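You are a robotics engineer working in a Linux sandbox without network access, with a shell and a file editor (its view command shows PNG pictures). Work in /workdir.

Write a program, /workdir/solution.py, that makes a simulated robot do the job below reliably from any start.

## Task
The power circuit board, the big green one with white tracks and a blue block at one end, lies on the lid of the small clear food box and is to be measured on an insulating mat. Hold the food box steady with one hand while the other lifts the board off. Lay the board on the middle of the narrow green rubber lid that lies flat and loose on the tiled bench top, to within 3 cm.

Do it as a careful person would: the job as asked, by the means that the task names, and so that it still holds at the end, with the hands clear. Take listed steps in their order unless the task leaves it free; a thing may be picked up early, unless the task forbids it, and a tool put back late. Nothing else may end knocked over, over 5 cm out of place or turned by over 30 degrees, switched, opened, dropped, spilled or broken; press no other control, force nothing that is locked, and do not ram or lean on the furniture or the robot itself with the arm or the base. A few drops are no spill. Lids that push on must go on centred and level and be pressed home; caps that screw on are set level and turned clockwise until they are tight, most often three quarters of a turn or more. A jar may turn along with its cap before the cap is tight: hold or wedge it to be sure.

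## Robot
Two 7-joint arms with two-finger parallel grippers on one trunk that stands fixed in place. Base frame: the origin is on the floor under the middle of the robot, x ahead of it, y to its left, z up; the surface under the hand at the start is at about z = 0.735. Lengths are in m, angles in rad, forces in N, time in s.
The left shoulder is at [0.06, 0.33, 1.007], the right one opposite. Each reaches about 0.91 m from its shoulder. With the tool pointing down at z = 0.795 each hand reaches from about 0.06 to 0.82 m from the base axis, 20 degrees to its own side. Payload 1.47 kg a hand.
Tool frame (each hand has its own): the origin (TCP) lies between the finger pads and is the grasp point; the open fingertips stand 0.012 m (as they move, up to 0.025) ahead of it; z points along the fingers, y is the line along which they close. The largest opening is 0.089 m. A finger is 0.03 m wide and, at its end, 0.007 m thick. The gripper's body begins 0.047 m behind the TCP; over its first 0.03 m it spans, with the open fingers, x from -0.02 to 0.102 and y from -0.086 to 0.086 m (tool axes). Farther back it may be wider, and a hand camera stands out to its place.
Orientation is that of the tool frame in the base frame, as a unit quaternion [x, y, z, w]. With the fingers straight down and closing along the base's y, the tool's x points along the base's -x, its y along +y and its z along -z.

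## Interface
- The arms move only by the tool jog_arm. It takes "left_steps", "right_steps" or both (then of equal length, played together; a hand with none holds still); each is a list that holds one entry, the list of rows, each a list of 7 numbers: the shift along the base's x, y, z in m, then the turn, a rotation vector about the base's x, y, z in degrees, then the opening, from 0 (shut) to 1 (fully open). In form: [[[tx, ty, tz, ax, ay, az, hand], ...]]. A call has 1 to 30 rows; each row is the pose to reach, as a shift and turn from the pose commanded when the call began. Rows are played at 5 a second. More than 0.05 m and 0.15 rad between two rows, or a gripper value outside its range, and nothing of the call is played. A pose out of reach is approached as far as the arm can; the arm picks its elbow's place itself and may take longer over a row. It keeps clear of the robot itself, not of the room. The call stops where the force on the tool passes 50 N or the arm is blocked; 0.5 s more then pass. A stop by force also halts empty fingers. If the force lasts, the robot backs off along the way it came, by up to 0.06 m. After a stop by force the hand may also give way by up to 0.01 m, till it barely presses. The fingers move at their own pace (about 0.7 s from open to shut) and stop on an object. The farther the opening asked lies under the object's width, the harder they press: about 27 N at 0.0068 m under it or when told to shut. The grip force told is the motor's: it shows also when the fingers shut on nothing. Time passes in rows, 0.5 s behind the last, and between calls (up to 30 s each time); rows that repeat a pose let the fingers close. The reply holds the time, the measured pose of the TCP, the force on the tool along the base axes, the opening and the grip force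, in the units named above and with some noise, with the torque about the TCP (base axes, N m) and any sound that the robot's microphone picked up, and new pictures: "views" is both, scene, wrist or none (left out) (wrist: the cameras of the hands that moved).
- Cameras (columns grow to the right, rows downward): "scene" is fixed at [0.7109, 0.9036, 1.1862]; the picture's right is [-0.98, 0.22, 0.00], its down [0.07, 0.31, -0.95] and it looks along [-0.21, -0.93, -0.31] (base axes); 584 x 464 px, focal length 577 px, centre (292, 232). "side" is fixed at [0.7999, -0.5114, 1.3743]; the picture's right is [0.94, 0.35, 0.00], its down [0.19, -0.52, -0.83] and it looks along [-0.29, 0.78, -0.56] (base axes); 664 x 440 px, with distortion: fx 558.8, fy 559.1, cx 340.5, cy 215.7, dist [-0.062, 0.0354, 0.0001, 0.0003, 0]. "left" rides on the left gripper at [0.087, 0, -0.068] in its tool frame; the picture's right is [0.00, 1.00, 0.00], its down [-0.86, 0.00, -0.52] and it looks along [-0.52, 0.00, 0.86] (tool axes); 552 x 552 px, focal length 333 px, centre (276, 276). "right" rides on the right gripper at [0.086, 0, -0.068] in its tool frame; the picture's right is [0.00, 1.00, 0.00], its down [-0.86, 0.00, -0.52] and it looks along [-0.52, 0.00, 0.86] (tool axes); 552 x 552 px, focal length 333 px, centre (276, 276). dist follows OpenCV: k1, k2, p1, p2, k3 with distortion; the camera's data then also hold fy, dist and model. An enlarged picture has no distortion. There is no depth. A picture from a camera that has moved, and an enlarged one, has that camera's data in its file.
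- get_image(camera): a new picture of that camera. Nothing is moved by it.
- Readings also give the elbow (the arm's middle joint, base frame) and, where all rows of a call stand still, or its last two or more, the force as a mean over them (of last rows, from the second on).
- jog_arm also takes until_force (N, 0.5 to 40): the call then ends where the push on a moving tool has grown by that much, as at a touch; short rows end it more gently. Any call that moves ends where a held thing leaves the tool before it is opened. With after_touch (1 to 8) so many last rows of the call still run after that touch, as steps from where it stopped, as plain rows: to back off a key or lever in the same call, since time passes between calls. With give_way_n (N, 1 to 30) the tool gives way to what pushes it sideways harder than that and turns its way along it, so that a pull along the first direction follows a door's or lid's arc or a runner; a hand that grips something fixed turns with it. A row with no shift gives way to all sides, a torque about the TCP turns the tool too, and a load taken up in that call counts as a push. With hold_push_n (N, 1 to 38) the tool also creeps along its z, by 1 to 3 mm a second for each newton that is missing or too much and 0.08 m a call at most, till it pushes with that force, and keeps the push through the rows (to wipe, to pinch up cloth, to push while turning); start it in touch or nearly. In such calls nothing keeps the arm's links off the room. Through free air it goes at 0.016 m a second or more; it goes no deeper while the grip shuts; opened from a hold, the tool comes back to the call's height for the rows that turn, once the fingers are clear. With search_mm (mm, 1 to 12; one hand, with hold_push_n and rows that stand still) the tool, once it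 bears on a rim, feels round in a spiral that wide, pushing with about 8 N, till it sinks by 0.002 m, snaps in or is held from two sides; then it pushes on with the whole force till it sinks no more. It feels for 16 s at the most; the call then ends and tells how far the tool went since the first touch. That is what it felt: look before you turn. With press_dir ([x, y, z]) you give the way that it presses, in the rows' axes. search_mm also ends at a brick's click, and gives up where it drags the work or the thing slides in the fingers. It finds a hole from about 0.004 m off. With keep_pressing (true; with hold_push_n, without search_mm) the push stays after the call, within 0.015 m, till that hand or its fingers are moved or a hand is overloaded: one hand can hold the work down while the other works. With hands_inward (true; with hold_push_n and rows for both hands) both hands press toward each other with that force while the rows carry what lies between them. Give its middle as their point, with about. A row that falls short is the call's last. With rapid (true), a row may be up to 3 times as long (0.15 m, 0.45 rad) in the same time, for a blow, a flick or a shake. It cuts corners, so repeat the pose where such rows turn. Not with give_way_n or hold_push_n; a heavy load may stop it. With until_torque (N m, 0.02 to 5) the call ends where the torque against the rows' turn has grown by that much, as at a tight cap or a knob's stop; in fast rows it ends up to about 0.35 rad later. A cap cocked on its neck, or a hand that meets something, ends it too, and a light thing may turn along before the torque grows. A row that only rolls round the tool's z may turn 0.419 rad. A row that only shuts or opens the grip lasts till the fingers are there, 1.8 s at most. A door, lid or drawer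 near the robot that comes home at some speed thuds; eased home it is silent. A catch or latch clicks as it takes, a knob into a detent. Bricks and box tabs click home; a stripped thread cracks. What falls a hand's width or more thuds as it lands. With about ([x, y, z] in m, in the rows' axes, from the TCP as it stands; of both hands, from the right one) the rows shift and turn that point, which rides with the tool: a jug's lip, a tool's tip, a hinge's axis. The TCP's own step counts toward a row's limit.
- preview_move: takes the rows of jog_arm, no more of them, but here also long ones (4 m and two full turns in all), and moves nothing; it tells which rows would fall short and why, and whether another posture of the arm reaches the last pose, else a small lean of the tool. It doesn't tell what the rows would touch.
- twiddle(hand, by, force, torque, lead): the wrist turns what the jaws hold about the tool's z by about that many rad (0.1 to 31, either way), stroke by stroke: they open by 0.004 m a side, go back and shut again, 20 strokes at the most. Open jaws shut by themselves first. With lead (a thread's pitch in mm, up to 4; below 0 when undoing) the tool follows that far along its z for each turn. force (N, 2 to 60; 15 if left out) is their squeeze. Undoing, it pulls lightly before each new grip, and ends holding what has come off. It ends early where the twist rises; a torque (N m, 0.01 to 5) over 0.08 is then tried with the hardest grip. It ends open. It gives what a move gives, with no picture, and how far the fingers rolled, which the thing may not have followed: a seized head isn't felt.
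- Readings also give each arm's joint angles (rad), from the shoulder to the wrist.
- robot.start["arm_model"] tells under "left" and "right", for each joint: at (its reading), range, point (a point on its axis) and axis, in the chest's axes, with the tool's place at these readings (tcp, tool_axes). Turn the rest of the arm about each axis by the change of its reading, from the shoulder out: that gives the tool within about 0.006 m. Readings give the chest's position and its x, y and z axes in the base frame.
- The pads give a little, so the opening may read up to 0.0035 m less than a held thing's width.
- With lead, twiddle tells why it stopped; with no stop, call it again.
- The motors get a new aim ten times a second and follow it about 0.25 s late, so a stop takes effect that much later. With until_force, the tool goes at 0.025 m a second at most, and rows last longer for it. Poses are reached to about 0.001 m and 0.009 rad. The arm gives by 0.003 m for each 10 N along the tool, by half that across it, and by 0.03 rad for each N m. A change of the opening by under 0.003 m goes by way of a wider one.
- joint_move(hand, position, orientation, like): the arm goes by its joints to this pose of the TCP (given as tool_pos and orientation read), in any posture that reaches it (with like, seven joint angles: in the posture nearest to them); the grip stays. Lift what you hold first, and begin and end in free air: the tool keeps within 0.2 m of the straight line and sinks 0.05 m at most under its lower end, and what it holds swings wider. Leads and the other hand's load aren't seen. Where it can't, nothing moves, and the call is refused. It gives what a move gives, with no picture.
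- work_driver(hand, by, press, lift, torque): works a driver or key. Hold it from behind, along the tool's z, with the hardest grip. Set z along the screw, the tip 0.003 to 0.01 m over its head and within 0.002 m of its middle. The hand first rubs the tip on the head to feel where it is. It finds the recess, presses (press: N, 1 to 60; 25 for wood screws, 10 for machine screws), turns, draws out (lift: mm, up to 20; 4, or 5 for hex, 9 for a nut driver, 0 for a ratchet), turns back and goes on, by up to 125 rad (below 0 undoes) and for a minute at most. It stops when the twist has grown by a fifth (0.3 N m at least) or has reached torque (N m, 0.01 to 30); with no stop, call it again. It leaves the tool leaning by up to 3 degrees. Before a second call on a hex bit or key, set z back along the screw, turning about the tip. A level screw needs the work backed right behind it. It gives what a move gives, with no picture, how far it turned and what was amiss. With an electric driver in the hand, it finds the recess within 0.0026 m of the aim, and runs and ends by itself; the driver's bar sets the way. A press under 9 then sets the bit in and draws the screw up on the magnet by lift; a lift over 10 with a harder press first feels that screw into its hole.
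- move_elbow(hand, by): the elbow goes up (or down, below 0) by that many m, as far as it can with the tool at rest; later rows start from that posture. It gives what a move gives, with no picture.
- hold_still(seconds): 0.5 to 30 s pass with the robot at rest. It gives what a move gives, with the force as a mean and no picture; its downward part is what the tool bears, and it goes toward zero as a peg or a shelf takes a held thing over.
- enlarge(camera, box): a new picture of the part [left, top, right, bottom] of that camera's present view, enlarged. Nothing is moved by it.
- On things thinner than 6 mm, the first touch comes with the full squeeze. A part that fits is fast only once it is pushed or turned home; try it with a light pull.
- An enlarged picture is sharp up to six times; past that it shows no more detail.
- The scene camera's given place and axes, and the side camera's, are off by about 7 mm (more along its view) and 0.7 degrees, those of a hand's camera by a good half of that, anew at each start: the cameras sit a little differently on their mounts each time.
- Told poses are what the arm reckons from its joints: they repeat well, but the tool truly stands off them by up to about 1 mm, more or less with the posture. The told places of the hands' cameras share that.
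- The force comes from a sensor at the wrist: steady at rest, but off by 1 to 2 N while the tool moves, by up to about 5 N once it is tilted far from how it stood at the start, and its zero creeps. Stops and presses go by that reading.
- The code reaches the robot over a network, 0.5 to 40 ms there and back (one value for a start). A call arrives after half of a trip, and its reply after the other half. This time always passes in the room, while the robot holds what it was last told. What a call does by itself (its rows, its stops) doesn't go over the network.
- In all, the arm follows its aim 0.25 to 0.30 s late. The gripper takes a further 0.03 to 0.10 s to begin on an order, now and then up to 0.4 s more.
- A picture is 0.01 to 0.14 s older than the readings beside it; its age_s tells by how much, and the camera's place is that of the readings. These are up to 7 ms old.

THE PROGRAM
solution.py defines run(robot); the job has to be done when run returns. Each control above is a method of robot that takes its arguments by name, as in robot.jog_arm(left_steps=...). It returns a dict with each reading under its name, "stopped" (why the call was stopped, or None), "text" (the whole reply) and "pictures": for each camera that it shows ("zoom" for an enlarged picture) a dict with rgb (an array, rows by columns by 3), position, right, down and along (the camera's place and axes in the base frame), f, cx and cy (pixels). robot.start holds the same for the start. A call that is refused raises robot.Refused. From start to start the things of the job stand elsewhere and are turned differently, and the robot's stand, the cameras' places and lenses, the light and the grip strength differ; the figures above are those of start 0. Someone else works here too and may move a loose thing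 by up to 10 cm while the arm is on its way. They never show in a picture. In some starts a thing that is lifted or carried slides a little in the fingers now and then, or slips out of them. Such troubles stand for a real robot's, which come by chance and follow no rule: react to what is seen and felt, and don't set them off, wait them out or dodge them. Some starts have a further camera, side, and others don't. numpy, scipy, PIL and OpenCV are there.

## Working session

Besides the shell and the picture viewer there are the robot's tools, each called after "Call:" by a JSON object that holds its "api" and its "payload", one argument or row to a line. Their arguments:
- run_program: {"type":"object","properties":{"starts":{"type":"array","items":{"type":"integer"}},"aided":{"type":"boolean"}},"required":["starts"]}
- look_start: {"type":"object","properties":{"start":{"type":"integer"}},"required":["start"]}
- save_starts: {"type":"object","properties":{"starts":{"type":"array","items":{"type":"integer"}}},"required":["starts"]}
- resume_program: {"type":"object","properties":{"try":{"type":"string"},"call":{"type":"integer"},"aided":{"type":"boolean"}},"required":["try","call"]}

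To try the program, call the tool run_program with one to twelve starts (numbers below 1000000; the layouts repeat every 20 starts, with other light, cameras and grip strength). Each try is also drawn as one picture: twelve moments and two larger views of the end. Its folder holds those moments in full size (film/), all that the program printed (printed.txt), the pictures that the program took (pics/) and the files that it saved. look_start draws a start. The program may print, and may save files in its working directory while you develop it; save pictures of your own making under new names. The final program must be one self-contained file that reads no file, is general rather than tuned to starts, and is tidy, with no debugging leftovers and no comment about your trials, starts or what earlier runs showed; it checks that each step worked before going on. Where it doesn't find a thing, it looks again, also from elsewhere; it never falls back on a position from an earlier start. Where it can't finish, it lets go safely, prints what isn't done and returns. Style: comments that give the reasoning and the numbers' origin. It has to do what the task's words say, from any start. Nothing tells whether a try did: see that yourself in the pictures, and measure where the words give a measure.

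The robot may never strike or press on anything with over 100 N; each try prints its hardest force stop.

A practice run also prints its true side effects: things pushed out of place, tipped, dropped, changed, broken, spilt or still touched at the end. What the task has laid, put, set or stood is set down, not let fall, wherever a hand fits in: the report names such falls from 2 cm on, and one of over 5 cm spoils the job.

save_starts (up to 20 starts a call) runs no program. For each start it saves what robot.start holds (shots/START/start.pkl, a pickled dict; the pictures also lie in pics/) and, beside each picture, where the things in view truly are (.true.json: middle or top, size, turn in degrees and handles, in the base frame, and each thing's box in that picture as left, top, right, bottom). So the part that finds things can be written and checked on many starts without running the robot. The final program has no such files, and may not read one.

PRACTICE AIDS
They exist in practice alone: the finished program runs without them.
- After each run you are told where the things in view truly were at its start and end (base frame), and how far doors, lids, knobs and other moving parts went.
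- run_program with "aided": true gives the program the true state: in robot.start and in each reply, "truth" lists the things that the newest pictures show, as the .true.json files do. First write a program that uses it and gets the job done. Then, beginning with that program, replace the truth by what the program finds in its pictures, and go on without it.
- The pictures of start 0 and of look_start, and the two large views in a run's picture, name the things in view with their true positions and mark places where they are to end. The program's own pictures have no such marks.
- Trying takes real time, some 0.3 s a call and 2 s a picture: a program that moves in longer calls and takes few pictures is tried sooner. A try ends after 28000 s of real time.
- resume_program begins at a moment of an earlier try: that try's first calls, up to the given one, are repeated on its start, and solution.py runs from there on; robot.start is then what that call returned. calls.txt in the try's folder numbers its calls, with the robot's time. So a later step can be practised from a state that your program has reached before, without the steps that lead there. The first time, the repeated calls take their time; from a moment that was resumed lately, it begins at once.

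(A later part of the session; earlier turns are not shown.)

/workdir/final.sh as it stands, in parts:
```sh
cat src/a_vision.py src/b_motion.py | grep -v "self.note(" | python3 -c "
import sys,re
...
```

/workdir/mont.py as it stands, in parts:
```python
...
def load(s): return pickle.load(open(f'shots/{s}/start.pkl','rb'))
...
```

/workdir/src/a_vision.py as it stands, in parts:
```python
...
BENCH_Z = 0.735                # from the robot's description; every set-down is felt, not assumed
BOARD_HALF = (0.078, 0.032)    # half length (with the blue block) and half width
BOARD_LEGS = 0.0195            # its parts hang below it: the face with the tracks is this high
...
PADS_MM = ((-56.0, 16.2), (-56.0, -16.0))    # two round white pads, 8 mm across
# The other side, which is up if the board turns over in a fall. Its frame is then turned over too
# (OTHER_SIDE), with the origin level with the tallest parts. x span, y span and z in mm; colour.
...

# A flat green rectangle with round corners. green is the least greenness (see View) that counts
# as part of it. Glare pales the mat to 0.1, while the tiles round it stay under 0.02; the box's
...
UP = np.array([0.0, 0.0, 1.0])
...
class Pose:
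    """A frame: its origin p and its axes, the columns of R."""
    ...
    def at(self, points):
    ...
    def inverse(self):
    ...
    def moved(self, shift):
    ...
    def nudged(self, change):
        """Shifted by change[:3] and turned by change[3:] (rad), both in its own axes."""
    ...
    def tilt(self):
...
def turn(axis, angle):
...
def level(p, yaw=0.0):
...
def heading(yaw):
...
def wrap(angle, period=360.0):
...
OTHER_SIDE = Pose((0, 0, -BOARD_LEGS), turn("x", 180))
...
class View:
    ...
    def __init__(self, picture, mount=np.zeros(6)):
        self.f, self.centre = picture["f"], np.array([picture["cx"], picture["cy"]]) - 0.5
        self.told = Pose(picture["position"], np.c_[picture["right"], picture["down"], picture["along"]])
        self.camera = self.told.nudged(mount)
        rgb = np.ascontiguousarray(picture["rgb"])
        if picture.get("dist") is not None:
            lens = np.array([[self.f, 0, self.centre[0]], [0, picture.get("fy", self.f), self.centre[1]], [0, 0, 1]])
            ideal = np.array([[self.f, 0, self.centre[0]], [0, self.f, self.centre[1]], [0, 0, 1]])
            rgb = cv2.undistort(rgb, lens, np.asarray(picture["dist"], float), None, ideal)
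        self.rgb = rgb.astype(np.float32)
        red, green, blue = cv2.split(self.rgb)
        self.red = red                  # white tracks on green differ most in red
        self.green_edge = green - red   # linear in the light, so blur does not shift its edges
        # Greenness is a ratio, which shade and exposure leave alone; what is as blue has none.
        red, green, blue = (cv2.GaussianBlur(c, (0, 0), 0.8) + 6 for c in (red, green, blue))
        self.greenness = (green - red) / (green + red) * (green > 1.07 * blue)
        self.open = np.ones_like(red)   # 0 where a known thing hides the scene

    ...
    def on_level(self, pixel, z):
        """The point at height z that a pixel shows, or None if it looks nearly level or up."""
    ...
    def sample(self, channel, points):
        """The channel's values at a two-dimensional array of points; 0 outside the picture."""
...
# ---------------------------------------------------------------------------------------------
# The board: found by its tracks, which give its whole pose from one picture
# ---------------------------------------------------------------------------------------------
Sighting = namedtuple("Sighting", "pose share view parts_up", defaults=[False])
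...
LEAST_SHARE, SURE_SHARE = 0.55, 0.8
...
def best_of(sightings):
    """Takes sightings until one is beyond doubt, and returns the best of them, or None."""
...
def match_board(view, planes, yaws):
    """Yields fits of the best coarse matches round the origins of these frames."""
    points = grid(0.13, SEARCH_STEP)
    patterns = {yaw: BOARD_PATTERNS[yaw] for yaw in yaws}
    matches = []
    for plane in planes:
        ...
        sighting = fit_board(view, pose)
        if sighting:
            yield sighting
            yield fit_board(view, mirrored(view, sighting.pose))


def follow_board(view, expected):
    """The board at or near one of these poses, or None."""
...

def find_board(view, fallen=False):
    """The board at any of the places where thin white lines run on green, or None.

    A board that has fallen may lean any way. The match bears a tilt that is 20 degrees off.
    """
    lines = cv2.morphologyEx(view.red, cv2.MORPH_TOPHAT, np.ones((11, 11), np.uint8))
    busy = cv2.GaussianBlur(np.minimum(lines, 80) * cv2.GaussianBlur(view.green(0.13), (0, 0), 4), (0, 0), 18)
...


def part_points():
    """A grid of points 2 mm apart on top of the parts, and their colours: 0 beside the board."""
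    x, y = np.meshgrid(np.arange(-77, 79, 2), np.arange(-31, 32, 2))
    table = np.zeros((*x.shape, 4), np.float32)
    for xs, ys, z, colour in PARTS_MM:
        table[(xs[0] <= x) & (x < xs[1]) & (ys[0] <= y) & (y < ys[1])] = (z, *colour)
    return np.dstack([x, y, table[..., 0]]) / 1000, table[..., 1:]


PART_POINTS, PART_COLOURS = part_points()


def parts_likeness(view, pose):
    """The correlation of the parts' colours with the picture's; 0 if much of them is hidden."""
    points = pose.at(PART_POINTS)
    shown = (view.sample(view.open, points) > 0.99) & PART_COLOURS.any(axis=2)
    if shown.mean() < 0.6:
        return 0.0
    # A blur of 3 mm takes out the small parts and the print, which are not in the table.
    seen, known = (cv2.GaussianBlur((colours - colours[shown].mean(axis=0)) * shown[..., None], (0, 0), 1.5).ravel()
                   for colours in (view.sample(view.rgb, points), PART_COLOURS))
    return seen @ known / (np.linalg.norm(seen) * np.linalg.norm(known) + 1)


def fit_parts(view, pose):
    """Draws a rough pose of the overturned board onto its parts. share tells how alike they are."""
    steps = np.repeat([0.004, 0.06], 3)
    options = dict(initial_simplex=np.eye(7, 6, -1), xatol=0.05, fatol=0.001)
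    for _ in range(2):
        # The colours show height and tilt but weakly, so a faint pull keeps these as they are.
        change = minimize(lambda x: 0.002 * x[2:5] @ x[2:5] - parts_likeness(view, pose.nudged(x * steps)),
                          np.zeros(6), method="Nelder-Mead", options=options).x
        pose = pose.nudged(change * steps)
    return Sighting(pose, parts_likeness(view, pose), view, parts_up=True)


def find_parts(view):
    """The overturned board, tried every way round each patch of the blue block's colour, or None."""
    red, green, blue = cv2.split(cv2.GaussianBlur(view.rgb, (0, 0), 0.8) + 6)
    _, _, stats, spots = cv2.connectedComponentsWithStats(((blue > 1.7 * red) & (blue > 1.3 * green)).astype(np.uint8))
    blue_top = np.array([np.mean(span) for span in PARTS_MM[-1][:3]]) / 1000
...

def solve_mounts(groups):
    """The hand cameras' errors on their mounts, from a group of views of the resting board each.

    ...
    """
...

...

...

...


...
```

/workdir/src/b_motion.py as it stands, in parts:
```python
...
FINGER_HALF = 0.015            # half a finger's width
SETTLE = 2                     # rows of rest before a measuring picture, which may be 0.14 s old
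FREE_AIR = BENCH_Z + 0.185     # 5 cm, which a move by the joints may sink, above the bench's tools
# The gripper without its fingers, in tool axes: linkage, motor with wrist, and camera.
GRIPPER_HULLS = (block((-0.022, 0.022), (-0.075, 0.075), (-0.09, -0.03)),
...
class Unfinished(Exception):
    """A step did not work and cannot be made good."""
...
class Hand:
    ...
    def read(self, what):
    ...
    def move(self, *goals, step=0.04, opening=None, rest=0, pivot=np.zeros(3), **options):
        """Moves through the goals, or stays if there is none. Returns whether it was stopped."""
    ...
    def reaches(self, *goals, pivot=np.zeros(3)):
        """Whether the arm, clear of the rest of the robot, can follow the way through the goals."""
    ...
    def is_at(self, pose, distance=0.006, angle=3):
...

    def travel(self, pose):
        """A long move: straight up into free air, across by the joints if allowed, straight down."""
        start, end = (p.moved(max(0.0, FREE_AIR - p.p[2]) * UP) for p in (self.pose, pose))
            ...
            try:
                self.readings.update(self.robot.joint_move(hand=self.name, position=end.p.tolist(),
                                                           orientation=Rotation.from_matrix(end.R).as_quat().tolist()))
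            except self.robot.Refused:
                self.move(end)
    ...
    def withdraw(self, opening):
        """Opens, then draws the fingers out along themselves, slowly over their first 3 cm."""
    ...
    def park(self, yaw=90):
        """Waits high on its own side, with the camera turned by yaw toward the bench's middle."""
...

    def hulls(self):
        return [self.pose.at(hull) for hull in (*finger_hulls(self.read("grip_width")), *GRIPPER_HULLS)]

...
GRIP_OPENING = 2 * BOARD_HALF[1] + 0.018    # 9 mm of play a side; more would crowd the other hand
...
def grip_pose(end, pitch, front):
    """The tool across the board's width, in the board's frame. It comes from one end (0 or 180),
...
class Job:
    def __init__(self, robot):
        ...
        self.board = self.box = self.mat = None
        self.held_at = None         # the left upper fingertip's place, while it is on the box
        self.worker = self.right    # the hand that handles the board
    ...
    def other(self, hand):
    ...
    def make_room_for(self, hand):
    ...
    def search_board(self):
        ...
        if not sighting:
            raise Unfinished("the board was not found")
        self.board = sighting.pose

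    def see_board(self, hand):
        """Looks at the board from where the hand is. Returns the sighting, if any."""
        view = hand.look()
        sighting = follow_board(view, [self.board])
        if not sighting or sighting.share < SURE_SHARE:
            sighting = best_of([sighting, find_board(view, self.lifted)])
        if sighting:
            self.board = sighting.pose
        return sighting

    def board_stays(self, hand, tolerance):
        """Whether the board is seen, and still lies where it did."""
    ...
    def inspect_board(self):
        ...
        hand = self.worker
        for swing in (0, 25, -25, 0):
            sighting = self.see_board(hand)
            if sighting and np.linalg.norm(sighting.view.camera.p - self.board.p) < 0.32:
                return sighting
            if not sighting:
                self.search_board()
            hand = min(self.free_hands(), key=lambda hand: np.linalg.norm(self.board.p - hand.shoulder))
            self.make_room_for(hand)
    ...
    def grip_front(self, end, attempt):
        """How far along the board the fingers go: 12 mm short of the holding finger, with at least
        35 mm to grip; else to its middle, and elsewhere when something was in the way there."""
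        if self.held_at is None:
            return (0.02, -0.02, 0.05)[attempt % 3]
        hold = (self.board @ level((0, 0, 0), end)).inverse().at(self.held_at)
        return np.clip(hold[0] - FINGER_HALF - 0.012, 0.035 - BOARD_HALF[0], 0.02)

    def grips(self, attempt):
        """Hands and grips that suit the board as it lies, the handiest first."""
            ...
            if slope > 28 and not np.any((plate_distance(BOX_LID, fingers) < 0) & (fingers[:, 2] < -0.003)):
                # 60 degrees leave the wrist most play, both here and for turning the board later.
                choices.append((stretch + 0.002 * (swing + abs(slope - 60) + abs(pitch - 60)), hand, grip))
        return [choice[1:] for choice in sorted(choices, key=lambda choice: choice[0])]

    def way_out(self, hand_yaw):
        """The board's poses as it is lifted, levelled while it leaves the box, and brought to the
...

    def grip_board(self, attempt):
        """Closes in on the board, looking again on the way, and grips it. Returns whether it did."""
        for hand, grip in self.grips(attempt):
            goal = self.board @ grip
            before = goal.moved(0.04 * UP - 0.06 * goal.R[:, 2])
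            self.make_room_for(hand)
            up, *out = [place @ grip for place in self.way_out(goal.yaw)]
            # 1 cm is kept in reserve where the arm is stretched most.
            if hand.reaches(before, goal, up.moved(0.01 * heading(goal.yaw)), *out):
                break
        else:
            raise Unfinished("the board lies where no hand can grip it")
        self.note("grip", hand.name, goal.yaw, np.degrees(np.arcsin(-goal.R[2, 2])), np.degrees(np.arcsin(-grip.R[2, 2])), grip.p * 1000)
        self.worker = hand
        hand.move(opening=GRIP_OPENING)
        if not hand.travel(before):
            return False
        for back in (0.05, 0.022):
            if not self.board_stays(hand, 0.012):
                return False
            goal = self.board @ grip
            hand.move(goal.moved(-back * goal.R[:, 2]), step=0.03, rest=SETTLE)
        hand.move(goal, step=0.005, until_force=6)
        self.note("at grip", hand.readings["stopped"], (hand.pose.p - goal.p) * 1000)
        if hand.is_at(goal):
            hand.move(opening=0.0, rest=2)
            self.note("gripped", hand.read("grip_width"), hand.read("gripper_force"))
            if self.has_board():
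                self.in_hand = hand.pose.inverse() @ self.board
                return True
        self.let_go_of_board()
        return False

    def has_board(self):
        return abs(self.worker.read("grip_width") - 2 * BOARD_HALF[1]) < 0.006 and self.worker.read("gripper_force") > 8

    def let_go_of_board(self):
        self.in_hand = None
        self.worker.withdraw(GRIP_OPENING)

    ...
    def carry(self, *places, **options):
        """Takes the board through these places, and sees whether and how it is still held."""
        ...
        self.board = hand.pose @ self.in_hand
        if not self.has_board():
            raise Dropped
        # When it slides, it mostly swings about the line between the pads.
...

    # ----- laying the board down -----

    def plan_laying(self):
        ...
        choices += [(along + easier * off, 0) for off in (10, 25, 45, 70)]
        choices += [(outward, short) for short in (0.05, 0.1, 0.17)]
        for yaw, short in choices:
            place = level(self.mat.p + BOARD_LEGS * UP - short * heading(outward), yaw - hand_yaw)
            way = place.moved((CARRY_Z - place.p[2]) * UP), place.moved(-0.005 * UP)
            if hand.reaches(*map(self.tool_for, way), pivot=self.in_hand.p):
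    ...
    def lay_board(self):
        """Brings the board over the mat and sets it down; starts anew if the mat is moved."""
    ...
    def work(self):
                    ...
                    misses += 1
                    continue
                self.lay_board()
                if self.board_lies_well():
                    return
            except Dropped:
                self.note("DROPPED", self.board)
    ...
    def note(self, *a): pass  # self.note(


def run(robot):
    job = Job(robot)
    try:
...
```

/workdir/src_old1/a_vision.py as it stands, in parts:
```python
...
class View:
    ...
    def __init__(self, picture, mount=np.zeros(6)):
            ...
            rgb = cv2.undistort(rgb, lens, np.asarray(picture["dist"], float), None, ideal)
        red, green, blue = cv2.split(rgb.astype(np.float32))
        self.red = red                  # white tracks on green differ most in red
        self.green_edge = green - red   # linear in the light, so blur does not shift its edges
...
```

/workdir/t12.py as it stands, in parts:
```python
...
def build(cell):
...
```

```bash
cd /workdir && python3 - <<'EOF'
import t12
rows=t12.build(2)
open('parts_rows.txt','w').write('\n'.join(rows))
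p='src/a_vision.py'
s=open(p).read()
def rep(a,b):
    global s
    assert s.count(a)==1, a
    s=s.replace(a,b)
a=s.index('# The other side, which is up'); b=s.index('# A flat green rectangle')
s=s[:a]+'''# The side with the parts, which is up if the board turns over in a fall. Its frame is then turned
# over too (OTHER_SIDE), so that z is up and the origin level with the tallest parts. A sign is a
# square of 2 mm, x along the lines and y down them. It gives the brightness, dark to light: 0 to 9
# on the base, a to j on parts 9 mm high, A to J on parts 18 mm high.
PARTS_MAP = """
'''+'\n'.join(rows)+'''
"""
BLUE_BLOCK = (0.071, -0.0195, -0.009)    # its middle, in that frame
TALL_PARTS = (0.04, 0.0027, -0.0135)     # between the heat sink and the dark block, 4.5 mm over the base
TALL_PARTS_WIDTH = 0.059                 # across these two

'''+s[b:]
rep('''        self.rgb = rgb.astype(np.float32)
        red, green, blue = cv2.split(self.rgb)
''','''        red, green, blue = cv2.split(rgb.astype(np.float32))
''')
rep('''        self.open = np.ones_like(red) ''','''        self.blue = (blue > 1.7 * red) & (blue > 1.3 * green)    # the block has about 3 and 1.8
        self.lightness = np.log(red + green + blue + 40)
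        self.open = np.ones_like(red) ''')
a=s.index('def part_points():'); b=s.index('def solve_mounts(groups):')
s=s[:a]+'''def part_points():
    """The squares of the map as points on top of the parts, and their brightness; -1 beside them."""
    signs = "0123456789abcdefghijABCDEFGHIJ"
    codes = np.array([[signs.find(sign) for sign in line] for line in PARTS_MAP.split()])
    y, x = (2 * index - (size - 1) for index, size in zip(np.indices(codes.shape), codes.shape))
    return np.dstack([x, y, codes // 10 * 9 - 18]) / 1000, np.where(codes < 0, -1, codes % 10)


PART_POINTS, PART_LIGHTNESS = part_points()


def parts_likeness(view, pose):
    """The correlation of the map with the picture: up to 0.5 by chance, over 0.75 from near."""
    points = pose.at(PART_POINTS)
    shown = (view.sample(view.open, points) > 0.99) & (PART_LIGHTNESS >= 0)
    if shown.mean() < 0.6:
        return 0.0
    # Shapes over 2 cm are taken out, as the tiles make such patterns too.
    images = [(image - image[shown].mean()) * shown for image in (view.sample(view.lightness, points), PART_LIGHTNESS)]
    seen, known = ((cv2.GaussianBlur(image, (0, 0), 0.8) - cv2.GaussianBlur(image, (0, 0), 5)).ravel() for image in images)
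    return seen @ known / (np.linalg.norm(seen) * np.linalg.norm(known) + 1e-6)


def fit_parts(view, pose):
    """Draws a rough pose of the overturned board onto its parts. share tells how alike they are."""
    steps = np.repeat([0.004, 0.06], 3)
    options = dict(initial_simplex=np.eye(7, 6, -1), xatol=0.05, fatol=0.001)
    for _ in range(2):
        # Height and tilt show but weakly, so a faint pull keeps them as they are.
        change = minimize(lambda x: 0.002 * x[2:5] @ x[2:5] - parts_likeness(view, pose.nudged(x * steps)),
                          np.zeros(6), method="Nelder-Mead", options=options).x
        pose = pose.nudged(change * steps)
    return Sighting(pose, parts_likeness(view, pose), view, parts_up=True)


def find_parts(view):
    """The overturned board, tried every way round the largest blue patches, or None."""
    _, _, stats, spots = cv2.connectedComponentsWithStats(view.blue.astype(np.uint8))
    largest = 1 + np.argsort(-stats[1:, cv2.CC_STAT_AREA])[:4]
    heights = BENCH_Z + np.r_[0.011, 0.02:0.11:0.015]    # from the bench up to the box's lid
    places = [view.on_level(spots[index], z) for index, z in product(largest, heights)]
    poses = [level(place, yaw) @ Pose(BLUE_BLOCK).inverse()
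             for place in places if place is not None for yaw in range(0, 360, 5)]
    poses.sort(key=lambda pose: -parts_likeness(view, pose))
    return best_of(fit_parts(view, pose) for pose in poses[:4])


'''+s[b:]
rep('''    A board that has fallen may lean any way. The match bears a tilt that is 20 degrees off.
    """
''','''    A board that has fallen may be overturned or lean any way; the match bears 20 degrees of tilt.
    """
    overturned = fallen and find_parts(view)
    if overturned:
        return overturned
''')
open(p,'w').write(s)
EOF
python3 t9.py | sed 's/np.float64//g; s/array//'; sed -i 's/^with Pool.*/r=sorted(map(one,fs[:350]),key=lambda x:-x[0])/; s/^def one/S.LEAST_SHARE=0\ndef one/' t10.py; OMP_NUM_THREADS=1 timeout 500 python3 t10.py
```

```text
0 d0.16 true 0.88 ('0.92', ([0. , 0.2, 2.6]), (0.0), (0.7)) 0.6s
1 d0.16 true 0.87 ('0.91', ([0. , 0.3, 2.3]), (0.0), (0.1)) 0.4s
2 d0.16 true 0.91 ('0.93', ([-0.5,  0.2,  0.4]), (-0.2), (0.3)) 0.2s
3 d0.16 true 0.90 ('0.92', ([-0.5,  0.2,  0.7]), (-0.2), (0.5)) 0.3s
4 d0.20 true 0.74 ('0.77', ([ 1.2,  0.3, -1.7]), (0.1), (2.8)) 0.6s
5 d0.20 true 0.74 ('0.76', ([ 0.1, -1.3,  0.4]), (-0.6), (3.2)) 0.5s
6 d0.20 true 0.80 ('0.87', ([1.5, 0.8, 1.5]), (0.2), (0.6)) 0.2s
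7 d0.26 true 0.86 ('0.93', ([ 0.7, -0.7,  1.1]), (0.1), (1.1)) 0.2s
8 d0.23 true 0.91 ('0.94', ([-0.6, -1. ,  2.7]), (0.0), (0.5)) 0.3s
9 d0.20 true 0.82 ('0.86', ([-0. , -1.9, -2.7]), (-0.7), (2.3)) 0.2s
096_left.png d0.30 true 0.87 ('0.89', ([0.4, 0.3, 1.9]), (0.5), (0.9)) 0.3s
097_left.png d0.30 true 0.87 ('0.89', ([0.2, 0.5, 2.4]), (0.4), (1.2)) 0.3s
099_right.png d0.77 true 0.37 None 0.7s
101_side.png d1.04 true 0.12 ('0.59', ([ 3.1,  8.7, -1.6]), (-0.2), (1.4)) 0.9s
103_scene.png d0.85 true -0.00 None 0.6s
106_left.png d0.57 true 0.55 ('0.71', ([-2. , -5.9, -5.5]), (-1.9), (3.6)) 0.9s
107_right.png d0.77 true 0.34 None 0.6s
111_left.png d0.56 true 0.58 ('0.73', ([-2. , -6. , -5.6]), (-1.5), (3.3)) 1.0s
114_right.png d0.77 true 0.34 None 0.7s
117_left.png d0.57 true 0.55 ('0.72', ([-1.9, -5.2, -4.4]), (-1.3), (3.1)) 0.6s
120_right.png d0.77 true 0.22 None 0.0s
123_left.png d0.56 true 0.50 ('0.72', ([-2.9, -6. , -5.8]), (-2.0), (4.0)) 1.0s
126_right.png d0.77 true 0.00 None 0.6s
110_left.png d0.08 true 0.56 None 0.0s
123_left.png d0.09 true 0.41 None 0.0s
136_left.png d0.10 true 0.00 ('0.55', ([ 0.4, -7.9, -2.6]), (3.3), (7.2)) 0.4s
149_left.png d0.12 true -0.00 None 0.4s
159_left.png d0.14 true 0.27 None 0.4s
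169_left.png d0.09 true 0.42 None 0.0s
2002
(0.5, 'runs/013_start110/pics/110_right.png', [0.32, 0.37, 0.77], 11)
(0.5, 'runs/013_start888/pics/105_left.png', [0.38, 0.06, 0.79], 12)
(0.49, 'runs/013_start666/pics/093_right.png', [0.49, 0.17, 0.81], 9)
(0.49, 'runs/011_start5/pics/069_left.png', [0.58, 0.35, 0.75], 15)
(0.49, 'runs/015_start7005/pics/060_right.png', [0.73, 0.14, 0.76], 3)
(0.48, 'runs/016_start11231/pics/096_left.png', [0.44, -0.07, 0.77], 16)
(0.47, 'runs/014_start2011/pics/092_right.png', [0.32, 0.0, 0.84], 12)
(0.47, 'runs/011_start11/pics/085_right.png', [0.38, 0.12, 0.8], 14)
(0.47, 'runs/013_start777/pics/093_left.png', [0.54, 0.27, 0.75], 4)
(0.46, 'runs/014_start3008/pics/079_right.png', [0.37, 0.05, 0.76], 24)
```

```bash
cd /workdir && python3 - <<'EOF'
def rep(a,b):
    global s
    assert s.count(a)==1, a
    s=s.replace(a,b)
p='src/a_vision.py'
s=open(p).read()
rep('''    overturned = fallen and find_parts(view)
    if overturned:
        return overturned
''','''    overturned = find_parts(view) if fallen else None
    if overturned and overturned.share > SURE_SHARE:
        return overturned
''')
rep('''        if sighting:
            return sighting
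    return None


def part_points''','''        if sighting:
            return sighting
    return overturned


def part_points''')
rep('''TALL_PARTS = (0.04, 0.0027, -0.0135)     # between the heat sink and the dark block, 4.5 mm over the base
TALL_PARTS_WIDTH = 0.059                 # across these two
''','''TALL_PARTS_X = 0.04                      # the heat sink and a dark block face each other here, 59 mm across
''')
rep('''    seen, known = ((cv2.GaussianBlur(image, (0, 0), 0.8) - cv2.GaussianBlur(image, (0, 0), 5)).ravel() for image in images)
''','''    seen, known = (np.ravel(cv2.GaussianBlur(im, (0, 0), 0.8) - cv2.GaussianBlur(im, (0, 0), 5)) for im in images)
''')
# the parts' functions go before find_board, which uses them
a=s.index('def part_points():'); b=s.index('def solve_mounts(groups):')
part=s[a:b]; s=s[:a]+s[b:]
rep('def find_board(view, fallen=False):', part+'def find_board(view, fallen=False):')
rep('''# The board: found by its tracks, which give its whole pose from one picture''','''# The board: found by its tracks, or by its parts; either give its whole pose from one picture''')
open(p,'w').write(s)

p='src/b_motion.py'
s=open(p).read()
rep('''    def hulls(self):
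''','''    def has_board(self):
        """The board is 64 mm wide, and 59 mm across its tall parts; the pads give by up to 3.5 mm."""
        return 0.054 < self.read("grip_width") < 0.07 and self.read("gripper_force") > 8

    def hulls(self):
''')
rep('''    def has_board(self):
        return abs(self.worker.read("grip_width") - 2 * BOARD_HALF[1]) < 0.006 and self.worker.read("gripper_force") > 8

''','')
rep("        if not self.has_board():\n            raise Dropped","        if not hand.has_board():\n            raise Dropped")
rep('''        self.held_at = None         # the left upper''','''        self.parts_up = False       # whether the board is overturned
        self.held_at = None         # the left upper''')
rep('''            raise Unfinished("the board was not found")
        self.board = sighting.pose
''','''            raise Unfinished("the board was not found")
        self.board, self.parts_up = sighting.pose, sighting.parts_up
''')
rep('''        sighting = follow_board(view, [self.board])
        if not sighting or sighting.share < SURE_SHARE:
            sighting = best_of([sighting, find_board(view, self.lifted)])
        if sighting:
            self.board = sighting.pose
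''','''        sighting = fit_parts(view, self.board) if self.parts_up else follow_board(view, [self.board])
        if not sighting or sighting.share < SURE_SHARE:
            sighting = best_of([sighting, find_board(view, self.lifted)])
        if sighting:
            self.board, self.parts_up = sighting.pose, sighting.parts_up
''')
rep('''        for swing in (0, 25, -25, 0):
            sighting = self.see_board(hand)
            if sighting and np.linalg.norm(sighting.view.camera.p - self.board.p) < 0.32:
                return sighting
            if not sighting:
                self.search_board()
''','''        for looks, swing in enumerate((0, 10, 25, -25, 0)):
            sighting = self.see_board(hand)
            if sighting and np.linalg.norm(sighting.view.camera.p - self.board.p) < 0.32:
                return
            if not sighting and looks > 0:    # the place where it last was is tried first
                self.search_board()
''')
rep('''        35 mm to grip; else to its middle, and elsewhere when something was in the way there."""
        if self.held_at is None:
''','''        35 mm to grip; else to its middle, and elsewhere when something was in the way there."""
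        if self.parts_up:    # its thin base then lies flat on the bench, where no finger gets at it
            return heading(end)[0] * TALL_PARTS_X + FINGER_HALF
        if self.held_at is None:
''')
rep('''                # 60 degrees leave the wrist most play, both here and for turning the board later.
                choices.append((stretch + 0.002 * (swing + abs(slope - 60) + abs(pitch - 60)), hand, grip))
''','''                # 60 degrees leave the wrist most play; upright fingers get most of the tall parts.
                best = 84 if self.parts_up else 60
                choices.append((stretch + 0.002 * (swing + abs(slope - best) + abs(pitch - best)), hand, grip))
''')
a=s.index('    def grip_board(self, attempt):'); b=s.index('    def let_go_of_board(self):')
s=s[:a]+'''    def grip_board(self, attempt):
        """Takes the handiest grip that the arm can reach and lift from. Returns whether it holds."""
        for hand, grip in self.grips(attempt):
            goal = self.board @ grip
            before = goal.moved(0.04 * UP - 0.06 * goal.R[:, 2])
            self.make_room_for(hand)
            up, *out = [place @ grip for place in self.way_out(goal.yaw)]
            # 1 cm is kept in reserve where the arm is stretched most.
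            if hand.reaches(before, goal, up.moved(0.01 * heading(goal.yaw)), *out):
                self.note("grip", hand.name, goal.yaw, np.degrees(np.arcsin(-goal.R[2, 2])), np.degrees(np.arcsin(-grip.R[2, 2])), grip.p * 1000, self.parts_up)
                self.worker = hand
                hand.move(opening=GRIP_OPENING)
                return hand.travel(before) and self.close_in(hand, grip)
        raise Unfinished("the board lies where no hand can grip it")

    def close_in(self, hand, grip):
        """Goes up to the board, looking again on the way, and grips it. Returns whether it holds."""
        for back in (0.05, 0.022):
            if not self.board_stays(hand, 0.012):
                return False
            goal = self.board @ grip
            hand.move(goal.moved(-back * goal.R[:, 2]), step=0.03, rest=SETTLE)
        hand.move(goal, step=0.005, until_force=6)
        self.note("at grip", hand.readings["stopped"], (hand.pose.p - goal.p) * 1000)
        if hand.is_at(goal):
            hand.move(opening=0.0, rest=2)
            self.note("gripped", hand.read("grip_width"), hand.read("gripper_force"), self.left.read("ft_force"), self.right.read("ft_force"))
            if hand.has_board():
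                self.worker, self.in_hand = hand, hand.pose.inverse() @ self.board
                return True
        hand.withdraw(GRIP_OPENING)
        return False

'''+s[b:]
rep('''    # ----- laying the board down -----
''','''    def turn_over(self):
        """Brings the tracks of an overturned board up again, to be measured: one hand holds it on
        edge over the free bench by the mat, and the other takes it from the far side."""
        giver, taker = self.worker, self.other(self.worker)
        end = 180 * round(wrap(giver.pose.yaw - self.board.yaw) / 180)
        # Both hands' cameras point ahead; nearer than 0.45 m their wrists would crowd the trunk.
        flat = level((max(self.mat.p[0], 0.45), self.mat.p[1], FREE_AIR), end)
        on_edge = Pose(flat.p, turn("x", -90 * giver.side) @ flat.R)
        grip = grip_pose(end, 72, FINGER_HALF - 0.01 * heading(end)[0])    # 2 cm clear of the giver's fingers
        taker.park()
        if giver.reaches(*map(self.tool_for, (flat, on_edge)), pivot=self.in_hand.p):
            self.carry(flat, on_edge)
            self.board, self.parts_up = self.board @ OTHER_SIDE, False
            goal = self.board @ grip
            taker.move(opening=GRIP_OPENING)
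            if not (taker.travel(goal.moved(-0.14 * goal.R[:, 2])) and self.board_stays(taker, 0.03)
                    and self.close_in(taker, grip)):
                self.board, self.parts_up = giver.pose @ self.in_hand, True
            self.other(self.worker).withdraw(GRIP_OPENING)
            self.make_room_for(self.worker)
            self.carry(level(self.board.p, self.board.yaw))
        self.note("turned", self.worker.name, self.parts_up, self.board)
        if self.parts_up:
            print("The board could not be turned back; it is laid down with its parts up.")

    # ----- laying the board down -----
''')
rep('''                    continue
                self.lay_board()
''','''                    continue
                if self.parts_up:
                    self.turn_over()
                self.lay_board()
''')
open(p,'w').write(s)
EOF
cat > src/y_resume.py <<'EOF'


# ===== dev: go on from a moment with the board overturned =====
import pickle as _pk2
def _cal(self):
    self.left.mount, self.right.mount = _pk2.load(open("/workdir/m10968.pkl", "rb"))
    self.board = level((0.46, 0.13, 0.82), 0); self.box = level((0.805, 0.056, 0.82), 158)
    self.lifted = True; self.worker = self.left
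Job.calibrate = _cal
def _sm(self): self.mat = level((0.32, 0.17, 0.74), 45)
_sm0 = Job.search_mat
Job.search_mat = lambda self: _sm0(self) if self.mat else _sm(self)
EOF
cat src/a_vision.py src/b_motion.py src/z_dev.py src/y_resume.py > solution.py; python3 -c "import solution"
```

```text
(no output)
```

Call:
{"api": "resume_program", "payload": {
  "try": "016_start10968",
  "call": 80,
  "aided": true
}}

```text
start 10968: the program ran to its end; ended at 236 s after 110 calls; force stops 0; side effects: none; picture: runs/019_start10968/film.png
truly, at the start (base frame, m): small food box middle [0.805, 0.056, 0.797], turned -112.0 degrees; power circuit board middle [0.794, 0.061, 0.829], turned -77.0 degrees; spare green lid middle [0.32, 0.17, 0.737], turned -45.0 degrees; soldering gun plug middle [0.518, -0.075, 0.773], turned -99.0 degrees; power strip switch middle [0.549, -0.08, 0.765], turned to 12.0 degrees (shut -12.0, open 12.0); soldering gun cord middle [0.579, -0.071, 0.758]; power strip middle [0.597, -0.087, 0.748], turned -99.0 degrees; black clip lead middle [0.669, 0.142, 0.752]; red clip lead middle [0.667, 0.128, 0.75]; red clip jaw middle [0.719, 0.113, 0.787], turned to -0.0 degrees (shut 0.0, open 28.0); crocodile clip middle [0.72, 0.112, 0.782], turned -40.0 degrees; black clip jaw middle [0.734, 0.128, 0.787], turned to -0.0 degrees (shut 0.0, open 28.0); crocodile clip middle [0.735, 0.128, 0.782], turned 10.0 degrees; black multimeter lead middle [0.753, 0.206, 0.776]; black multimeter probe middle [0.779, 0.178, 0.784], turned 1.0 degrees; long nose pliers middle [0.779, 0.319, 0.785], turned -98.0 degrees
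truly, at the end (base frame, m): small food box middle [0.806, 0.055, 0.797], turned -112.0 degrees; power circuit board middle [0.319, 0.169, 0.751], turned 46.0 degrees; spare green lid middle [0.32, 0.17, 0.737], turned -45.0 degrees; soldering gun plug middle [0.518, -0.075, 0.773], turned -99.0 degrees; fan cord middle [0.622, -0.487, 0.742]
truly, parts that move: power strip switch turns from -12 (shut) to 12 (open) degrees: 12 at the start, 12 to 12 on the way, 12 at the end; red clip jaw turns from 0 (shut) to 28 (open) degrees: -0 at the start, -0 to -0 on the way, -0 at the end; black clip jaw turns from 0 (shut) to 28 (open) degrees: -0 at the start, -0 to -0 on the way, -0 at the end; long nose pliers handle turns from 0 (shut) to 32 (open) degrees: 0 at the start, 0 to 0 on the way, 0 at the end
The board slipped out of the fingers; it is picked up again.
Done: the board lies on the middle of the rubber lid.
```

```bash
cd /workdir && sed 's/ err .*//' runs/019_start10968/log.txt | cut -c1-170
```

```text
95.9 board (0.480 0.147 0.756 y23 t0.9)
95.9 grip left 23.44 84.87 84 [38.   0.   8.4] True
148.3 at grip None [-0.3  0.1 -0.2]
149.8 gripped 0.06 22.3 [-1.2, 2.6, 10.2] [-0.2, 0.4, 0.9]
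151.2 carry False 0.06 [0.2, 0.0, -1.7] None None
151.2 hold 0.06 21.5 -1.7
152.5 carry False 0.06 [0.2, -0.1, -1.6] None None
156.6 carry False 0.06 [-0.4, 0.4, -1.3] None None
165.3 at grip None [0.2 0.5 0.2]
167.5 gripped 0.064 21.9 [-1.0, 0.2, 3.9] [0.0, 0.8, 1.3]
178.4 carry False 0.064 [-0.2, 0.2, -1.1] [-0.1  1.6 -3.5] 4.12
178.4 turned right False (0.458 0.162 0.921 y7 t39.2)
178.4 mat (0.318 0.170 0.740 y135 t0.0)
   preview right hand would fall short: row 8, 9, 10, 11, 12, 13, 14, 15, 16, 17, 18, 19 (row 8: joint 1 at its end (1 is at the shoulder); short by 0.004 m and 0.07 rad;
   preview right hand would fall short: row 1, 2, 3, 4, 5, 6, 7, 8, 9, 10 (row 1: joint 1 at its end (1 is at the shoulder); short by 0.019 m and 0.122 rad; another postu
   preview right hand would fall short: row 7, 8, 9, 10, 11, 12, 13, 14, 15, 16, 17, 18 (row 7: joint 1 at its end (1 is at the shoulder); short by 0.004 m and 0.035 rad;
   preview right hand would fall short: row 6, 7, 8, 9, 10, 11, 12, 13, 14, 15, 16 (row 6: joint 1 at its end (1 is at the shoulder); short by 0.006 m and 0.052 rad; anot
   preview right hand would fall short: row 4, 5, 6, 7, 8, 9, 10, 11, 12, 13, 14 (row 4: joint 1 at its end (1 is at the shoulder); short by 0.013 m and 0.122 rad; anothe
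   preview right hand would fall short: row 1, 2, 3, 4, 5, 6, 7, 8, 9, 10, 11 (row 1: joint 1 at its end (1 is at the shoulder); short by 0.01 m and 0.07 rad; another pos
   preview right hand would fall short: row 6, 7, 8, 9, 10, 11, 12 (row 6: joint 1 at its end (1 is at the shoulder); short by 0.01 m and 0.07 rad; another posture of the
   preview right hand would fall short: row 11, 12 (row 11: joint 1 at its end (1 is at the shoulder); short by 0.003 m and 0.017 rad; another posture of the arm reaches 
178.4 laying 121.1 62.67 0.17
181.6 carry False 0.064 [-0.1, 0.1, -1.0] [ 0.  -1.2 -0.6] 2.243
181.6 mat (0.319 0.171 0.740 y136 t0.0)
182.8 carry False 0.064 [-0.2, 0.1, -1.0] [-0.2  0.1 -0.3] 0.3822
182.8 mat (0.319 0.170 0.740 y136 t0.0)
185.6 carry True 0.064 [-0.4, 0.7, 0.6] [0.  0.1 0. ] 0.2041
185.6 down True (0.241 0.019 0.759 y77 t0.4)
190.6 mat (0.322 0.173 0.740 y135 t0.0)
190.6 check (0.241 0.019 0.758 y77 t0.2)
190.6 board (0.241 0.019 0.758 y77 t0.2)
196.9 grip left -102.6 60.22 60 [ 3.  -0.  11.8] False
204.8 at grip None [ 0.1  0.1 -0.1]
206.4 gripped 0.064 21.8 [0.0, -0.3, 0.3] [-0.5, 0.5, 0.6]
   stopped jog_arm stopped in row 3 (left hand): the held thing left the tool; the commanded pose is now the measured one
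208.3 DROPPED (0.241 0.019 0.787 y77 t0.4)
211.6 board (0.240 0.017 0.757 y77 t2.0)
211.6 grip left -101.9 61 60 [ 3.  -0.  11.8] False
218.4 at grip None [ 0.1 -0.5 -0.2]
220.0 gripped 0.064 22 [-0.4, 0.0, 0.0] [-0.5, 0.5, 0.5]
221.3 carry False 0.064 [0.0, -0.2, -1.5] [-0.  -0.   0.5] 0.6457
221.3 hold 0.064 21.6 -1.5
222.4 carry False 0.064 [-0.2, -0.1, -1.3] [ 0.1 -0.  -0.1] 0.161
222.4 mat (0.319 0.172 0.740 y136 t0.0)
222.4 laying -43.71 -43.71 0
227.0 carry False 0.064 [0.5, 0.2, -1.1] [ 0.8 -0.7 -0.2] 0.1045
227.0 mat (0.321 0.172 0.740 y135 t0.0)
228.2 carry False 0.064 [0.2, -0.1, -1.1] [-0.4 -0.   0.3] 0.1013
228.2 mat (0.321 0.172 0.740 y136 t0.0)
230.6 carry True 0.064 [0.4, 0.6, 0.0] [ 0.  -0.1  0.2] 0.1676
230.6 down True (0.319 0.171 0.763 y136 t0.1)
235.8 mat (0.321 0.170 0.740 y135 t0.0)
235.8 check (0.320 0.170 0.763 y135 t0.5)
```

View /workdir/runs/019_start10968/film.png

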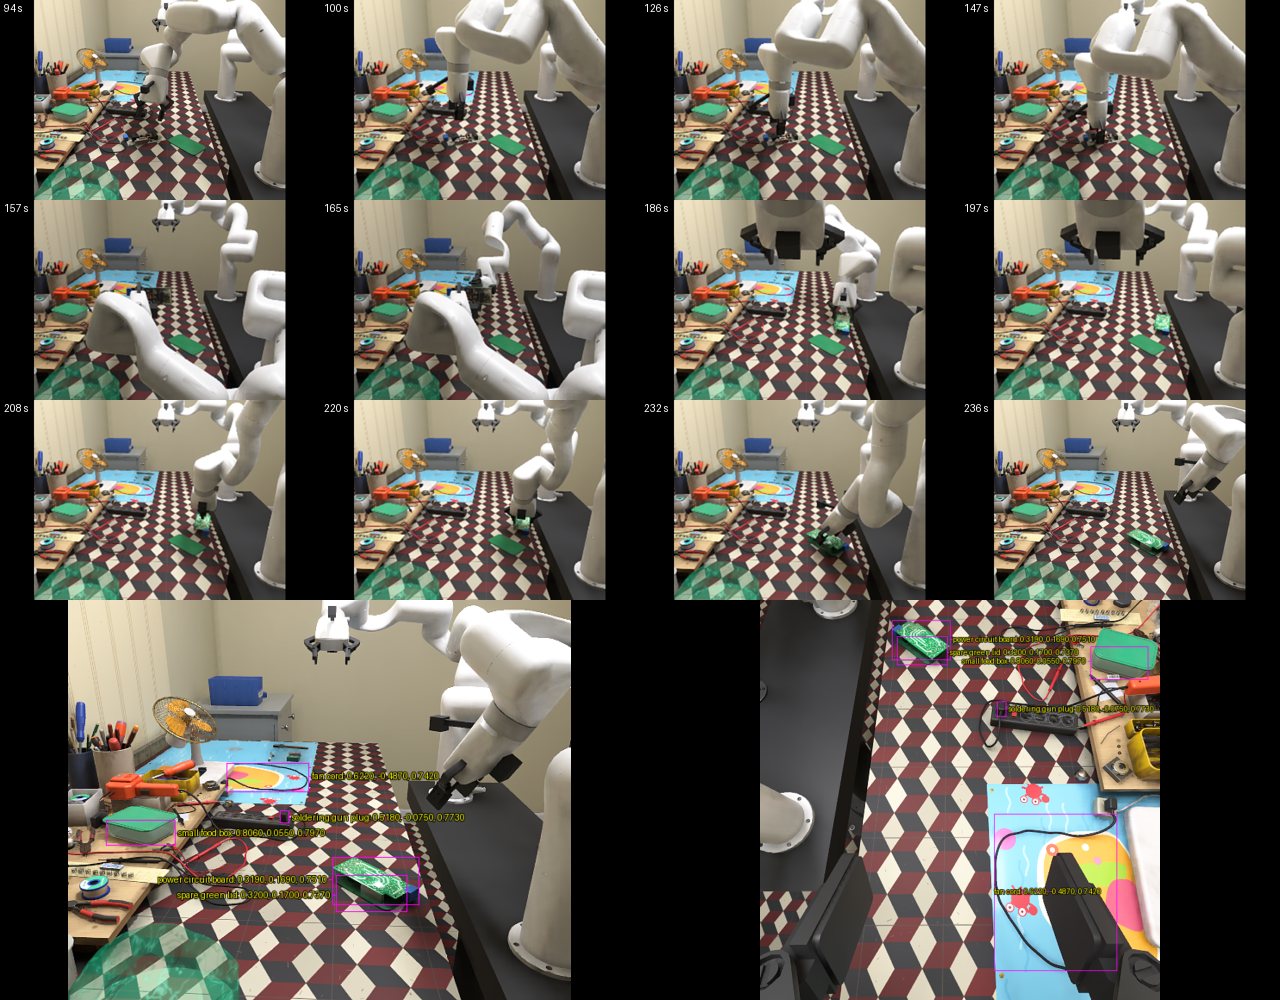

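```bash
cd /workdir && python3 - <<'EOF'
import pickle
for s in (8,3):
    st=pickle.load(open(f'shots/{s}/start.pkl','rb'))
    for h in ('left','right'):
        m=st['arm_model'][h]; print(h, st[h+'_joint angles'], m['range'], m['axis'][:2], m['point'][:2])
EOF
grep -h "preview" runs/019_start10968/log.txt | head -1 | cut -c1-300; grep -h "laying" runs/01[0-5]*/log.txt | awk '{d=$3-$4; if (d>1||d<-1||$5>0) print}' | wc -l;  grep -h "laying" runs/01[0-5]*/log.txt | wc -l; grep -h "laying" runs/01[0-5]*/log.txt | awk '{d=$3-$4; if (d>1||d<-1||$5>0) print}'
```

```text
left [0.637, -0.405, -0.262, 2.061, -0.103, 1.475, -2.738] [[-3.05433, 3.05433], [-2.02458, 2.05949], [-3.05433, 3.05433], [-0.05236, 3.15905], [-3.05433, 3.05433], [-1.65806, 3.10669], [-3.05433, 3.05433]] [[0.0, 0.0, -1.0], [0.595, 0.8037, 0.0]] [[0.06, 0.33, 0.0], [0.06, 0.33, 0.0]]
right [0.834, -0.333, -0.192, 2.091, -0.065, 1.379, -2.477] [[-3.05433, 3.05433], [-2.02458, 2.05949], [-3.05433, 3.05433], [-0.05236, 3.15905], [-3.05433, 3.05433], [-1.65806, 3.10669], [-3.05433, 3.05433]] [[0.0, 0.0, 1.0], [-0.741, 0.6715, 0.0]] [[0.06, -0.33, 0.0], [0.06, -0.33, 0.0]]
left [0.913, -0.538, -0.487, 2.11, -0.243, 1.518, -2.644] [[-3.05433, 3.05433], [-2.02458, 2.05949], [-3.05433, 3.05433], [-0.05236, 3.15905], [-3.05433, 3.05433], [-1.65806, 3.10669], [-3.05433, 3.05433]] [[0.0, 0.0, -1.0], [0.7912, 0.6116, 0.0]] [[0.06, 0.33, 0.0], [0.06, 0.33, 0.0]]
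right [0.475, 0.052, 0.148, 1.864, -0.009, 1.225, -2.515] [[-3.05433, 3.05433], [-2.02458, 2.05949], [-3.05433, 3.05433], [-0.05236, 3.15905], [-3.05433, 3.05433], [-1.65806, 3.10669], [-3.05433, 3.05433]] [[0.0, 0.0, 1.0], [-0.4569, 0.8895, 0.0]] [[0.06, -0.33, 0.0], [0.06, -0.33, 0.0]]
   preview right hand would fall short: row 8, 9, 10, 11, 12, 13, 14, 15, 16, 17, 18, 19 (row 8: joint 1 at its end (1 is at the shoulder); short by 0.004 m and 0.07 rad; another posture of the arm reaches the l
0
41
```

```bash
cd /workdir && python3 - <<'EOF'
def rep(a,b):
    global s
    assert s.count(a)==1, a
    s=s.replace(a,b)
p='src/a_vision.py'
s=open(p).read()
rep('''    overturned = find_parts(view) if fallen else None
    if overturned and overturned.share > SURE_SHARE:
        return overturned
''','''    overturned = fallen and find_parts(view)
    if overturned:
        return overturned
''')
rep('''            return sighting
    return overturned
''','''            return sighting
    return None
''')
rep('''    """The correlation of the map with the picture: up to 0.5 by chance, over 0.75 from near."""''',
    '''    """The correlation of the map with the picture: up to 0.5 by chance, over 0.7 from near."""''')
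rep('''    """Draws a rough pose of the overturned board onto its parts. share tells how alike they are."""''',
    '''    """Draws a rough pose of the overturned board onto its parts. Returns a sure sighting or None."""''')
rep('''    return Sighting(pose, parts_likeness(view, pose), view, parts_up=True)''',
    '''    return Sighting(pose, 1.0, view, parts_up=True) if parts_likeness(view, pose) > 0.62 else None''')
open(p,'w').write(s)

p='src/b_motion.py'
s=open(p).read()
rep('''    def travel(self, pose):
''','''    def travel(self, pose, **posture):
''')
rep('''                self.readings.update(self.robot.joint_move(hand=self.name, position=end.p.tolist(),
                                                           orientation=Rotation.from_matrix(end.R).as_quat().tolist()))
''','''                goal = dict(position=end.p.tolist(), orientation=Rotation.from_matrix(end.R).as_quat().tolist())
                self.readings.update(self.robot.joint_move(hand=self.name, **goal, **posture))
''')
rep('''# The gripper without its fingers''','''EASY_POSTURE = [0.0, 0.0, 0.0, 1.6, 0.0, 0.7, 0.0]    # rad: each joint in the middle of its range
# The gripper without its fingers''')
rep('''            if not (taker.travel(goal.moved(-0.14 * goal.R[:, 2])) and self.board_stays(taker, 0.03)
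                    and self.close_in(taker, grip)):
''','''            if not (taker.travel(goal.moved(-0.14 * goal.R[:, 2]), like=EASY_POSTURE)
                    and self.board_stays(taker, 0.03) and self.close_in(taker, grip)):
''')
rep('''            self.other(self.worker).withdraw(GRIP_OPENING)
''','''            self.note("joints", np.array(giver.read("joint angles")), np.array(taker.read("joint angles")), np.array(giver.read("elbow")) * 100, np.array(taker.read("elbow")) * 100)
            self.other(self.worker).withdraw(GRIP_OPENING)
''')
rep('''        choices += [(outward, short) for short in (0.05, 0.1, 0.17)]
        for yaw, short in choices:
            place = level(self.mat.p + BOARD_LEGS * UP - short * heading(outward), yaw - hand_yaw)
''','''        # A stop short of the mat lies on the way that the board comes, so safely on the bench.
        choices += product((outward, hand.pose.yaw), (0.3, 0.6))
        for yaw, short in choices:
            place = level(self.mat.p + BOARD_LEGS * UP + short * (self.board.p - self.mat.p) * (1, 1, 0), yaw - hand_yaw)
''')
open(p,'w').write(s)
EOF
cat src/a_vision.py src/b_motion.py src/z_dev.py src/y_resume.py > solution.py; python3 -c "import solution"
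```

```text
(no output)
```

Call:
{"api": "resume_program", "payload": {
  "try": "016_start10968",
  "call": 80
}}

```text
start 10968: the program ran to its end; ended at 194 s after 100 calls; force stops 0; side effects: none; picture: runs/020_start10968/film.png
truly, at the start (base frame, m): small food box middle [0.805, 0.056, 0.797], turned -112.0 degrees; power circuit board middle [0.794, 0.061, 0.829], turned -77.0 degrees; spare green lid middle [0.32, 0.17, 0.737], turned -45.0 degrees; soldering gun plug middle [0.518, -0.075, 0.773], turned -99.0 degrees; power strip switch middle [0.549, -0.08, 0.765], turned to 12.0 degrees (shut -12.0, open 12.0); soldering gun cord middle [0.579, -0.071, 0.758]; power strip middle [0.597, -0.087, 0.748], turned -99.0 degrees; black clip lead middle [0.669, 0.142, 0.752]; red clip lead middle [0.667, 0.128, 0.75]; red clip jaw middle [0.719, 0.113, 0.787], turned to -0.0 degrees (shut 0.0, open 28.0); crocodile clip middle [0.72, 0.112, 0.782], turned -40.0 degrees; black clip jaw middle [0.734, 0.128, 0.787], turned to -0.0 degrees (shut 0.0, open 28.0); crocodile clip middle [0.735, 0.128, 0.782], turned 10.0 degrees; black multimeter lead middle [0.753, 0.206, 0.776]; black multimeter probe middle [0.779, 0.178, 0.784], turned 1.0 degrees; long nose pliers middle [0.779, 0.319, 0.785], turned -98.0 degrees
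truly, at the end (base frame, m): small food box middle [0.806, 0.055, 0.797], turned -112.0 degrees; power circuit board middle [0.317, 0.17, 0.751], turned 46.0 degrees; spare green lid middle [0.32, 0.17, 0.737], turned -45.0 degrees; soldering gun plug middle [0.518, -0.075, 0.773], turned -99.0 degrees; power strip switch middle [0.549, -0.08, 0.765], turned to 12.0 degrees (shut -12.0, open 12.0); soldering gun cord middle [0.579, -0.071, 0.758]; power strip middle [0.597, -0.087, 0.748], turned -99.0 degrees; red multimeter probe middle [0.678, 0.062, 0.739], turned 64.0 degrees; red clip lead middle [0.667, 0.128, 0.75]; green carrier bag middle [0.608, 0.587, 0.762]; black clip lead middle [0.67, 0.143, 0.752]; key scrap board middle [0.625, 0.505, 0.746], turned -80.0 degrees; yellow scrap board middle [0.648, 0.528, 0.758], turned -58.0 degrees
truly, parts that move: power strip switch turns from -12 (shut) to 12 (open) degrees: 12 at the start, 12 to 12 on the way, 12 at the end; red clip jaw turns from 0 (shut) to 28 (open) degrees: -0 at the start, -0 to -0 on the way, -0 at the end; black clip jaw turns from 0 (shut) to 28 (open) degrees: -0 at the start, -0 to -0 on the way, -0 at the end
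The board slipped out of the fingers; it is picked up again.
The board slipped out of the fingers; it is picked up again.
The board slipped out of the fingers; it is picked up again.
Done: the board lies on the middle of the rubber lid.
```

```bash
cd /workdir && sed 's/ err .*//' runs/020_start10968/log.txt | grep -v " mat \| hold " | cut -c1-190
```

```text
95.9 board (0.480 0.147 0.756 y23 t0.9)
95.9 grip left 23.44 84.87 84 [38.   0.   8.4] True
104.5 at grip None [-0.7  0.1  0.3]
106.0 gripped 0.06 22.3 [-2.5, 4.0, 10.3] [-0.2, 0.4, 0.5]
   stopped jog_arm stopped in row 4 (left hand): the held thing left the tool; the commanded pose is now the measured one
108.3 DROPPED (0.473 0.144 0.773 y24 t6.9)
111.6 board (0.478 0.146 0.752 y26 t1.9)
111.6 grip left 26.18 84.1 84 [38.   0.   8.4] True
118.9 at grip None [-0.2 -0.1 -0.2]
120.4 gripped 0.06 21.2 [-2.6, 4.2, 10.8] [-0.2, 0.5, 0.6]
121.8 carry False 0.06 [0.4, 0.0, -1.5] None None
   stopped jog_arm stopped in row 3 (left hand): the held thing left the tool; the commanded pose is now the measured one
123.9 DROPPED (0.474 0.146 0.820 y27 t0.2)
127.2 board (0.489 0.153 0.753 y30 t1.4)
127.2 grip left 30.08 83.16 84 [38.   0.   8.4] True
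134.7 at grip None [-0.1 -0.5  1.1]
136.3 gripped 0.0643 22.1 [-2.6, 3.2, 11.2] [-0.3, 0.4, 0.8]
137.6 carry False 0.0643 [0.4, 0.0, -1.6] None None
   stopped jog_arm stopped in row 3 (left hand): the held thing left the tool; the commanded pose is now the measured one
139.9 DROPPED (0.483 0.151 0.820 y32 t0.1)
143.2 board (0.511 0.141 0.754 y-3 t0.6)
143.2 grip left -3.011 84.05 84 [38.   0.   8.4] True
151.1 at grip None [ 0.7 -0.1 -0. ]
152.5 gripped 0.0643 22.1 [-0.8, -0.8, 4.0] [-0.2, 0.5, 0.8]
153.8 carry False 0.0643 [0.2, 0.0, -1.3] None None
155.2 carry False 0.0643 [0.1, 0.0, -1.0] None None
159.1 carry False 0.064 [-0.3, 0.5, -0.6] None None
167.8 at grip None [ 0.2 -0.2 -0.2]
169.1 gripped 0.0643 21.7 [0.0, 2.4, 1.6] [-0.7, -1.0, 1.3]
169.1 joints [-1.2  2.   1.7  1.8  2.6 -0.9 -2.8] [ 2.6 -1.2 -1.8  2.1  2.   0.4 -1.8] [21.1 55.9 89.1] [ 32.5 -41.8 111.1]
180.6 carry False 0.064 [0.2, -0.2, -1.2] [-0.2  0.4 -0.8] 3.205
180.6 turned right False (0.458 0.159 0.924 y9 t6.3)
180.6 laying 133.2 133.2 0
184.8 carry False 0.064 [-0.5, 0.6, -0.9] [-0.5 -1.5 -2. ] 3.689
186.0 carry False 0.064 [-0.6, 0.9, -0.2] [-0.2 -0.1 -1. ] 2.267
187.0 carry False 0.064 [-0.5, 0.7, -0.5] [ 0.1 -0.3  0.1] 0.1324
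189.3 carry True 0.064 [-0.3, 0.6, 0.7] [0.4 0.2 0.1] 0.1791
189.3 down True (0.318 0.169 0.764 y135 t0.3)
193.6 check (0.320 0.170 0.762 y136 t0.2) 2.557 0.3173
```

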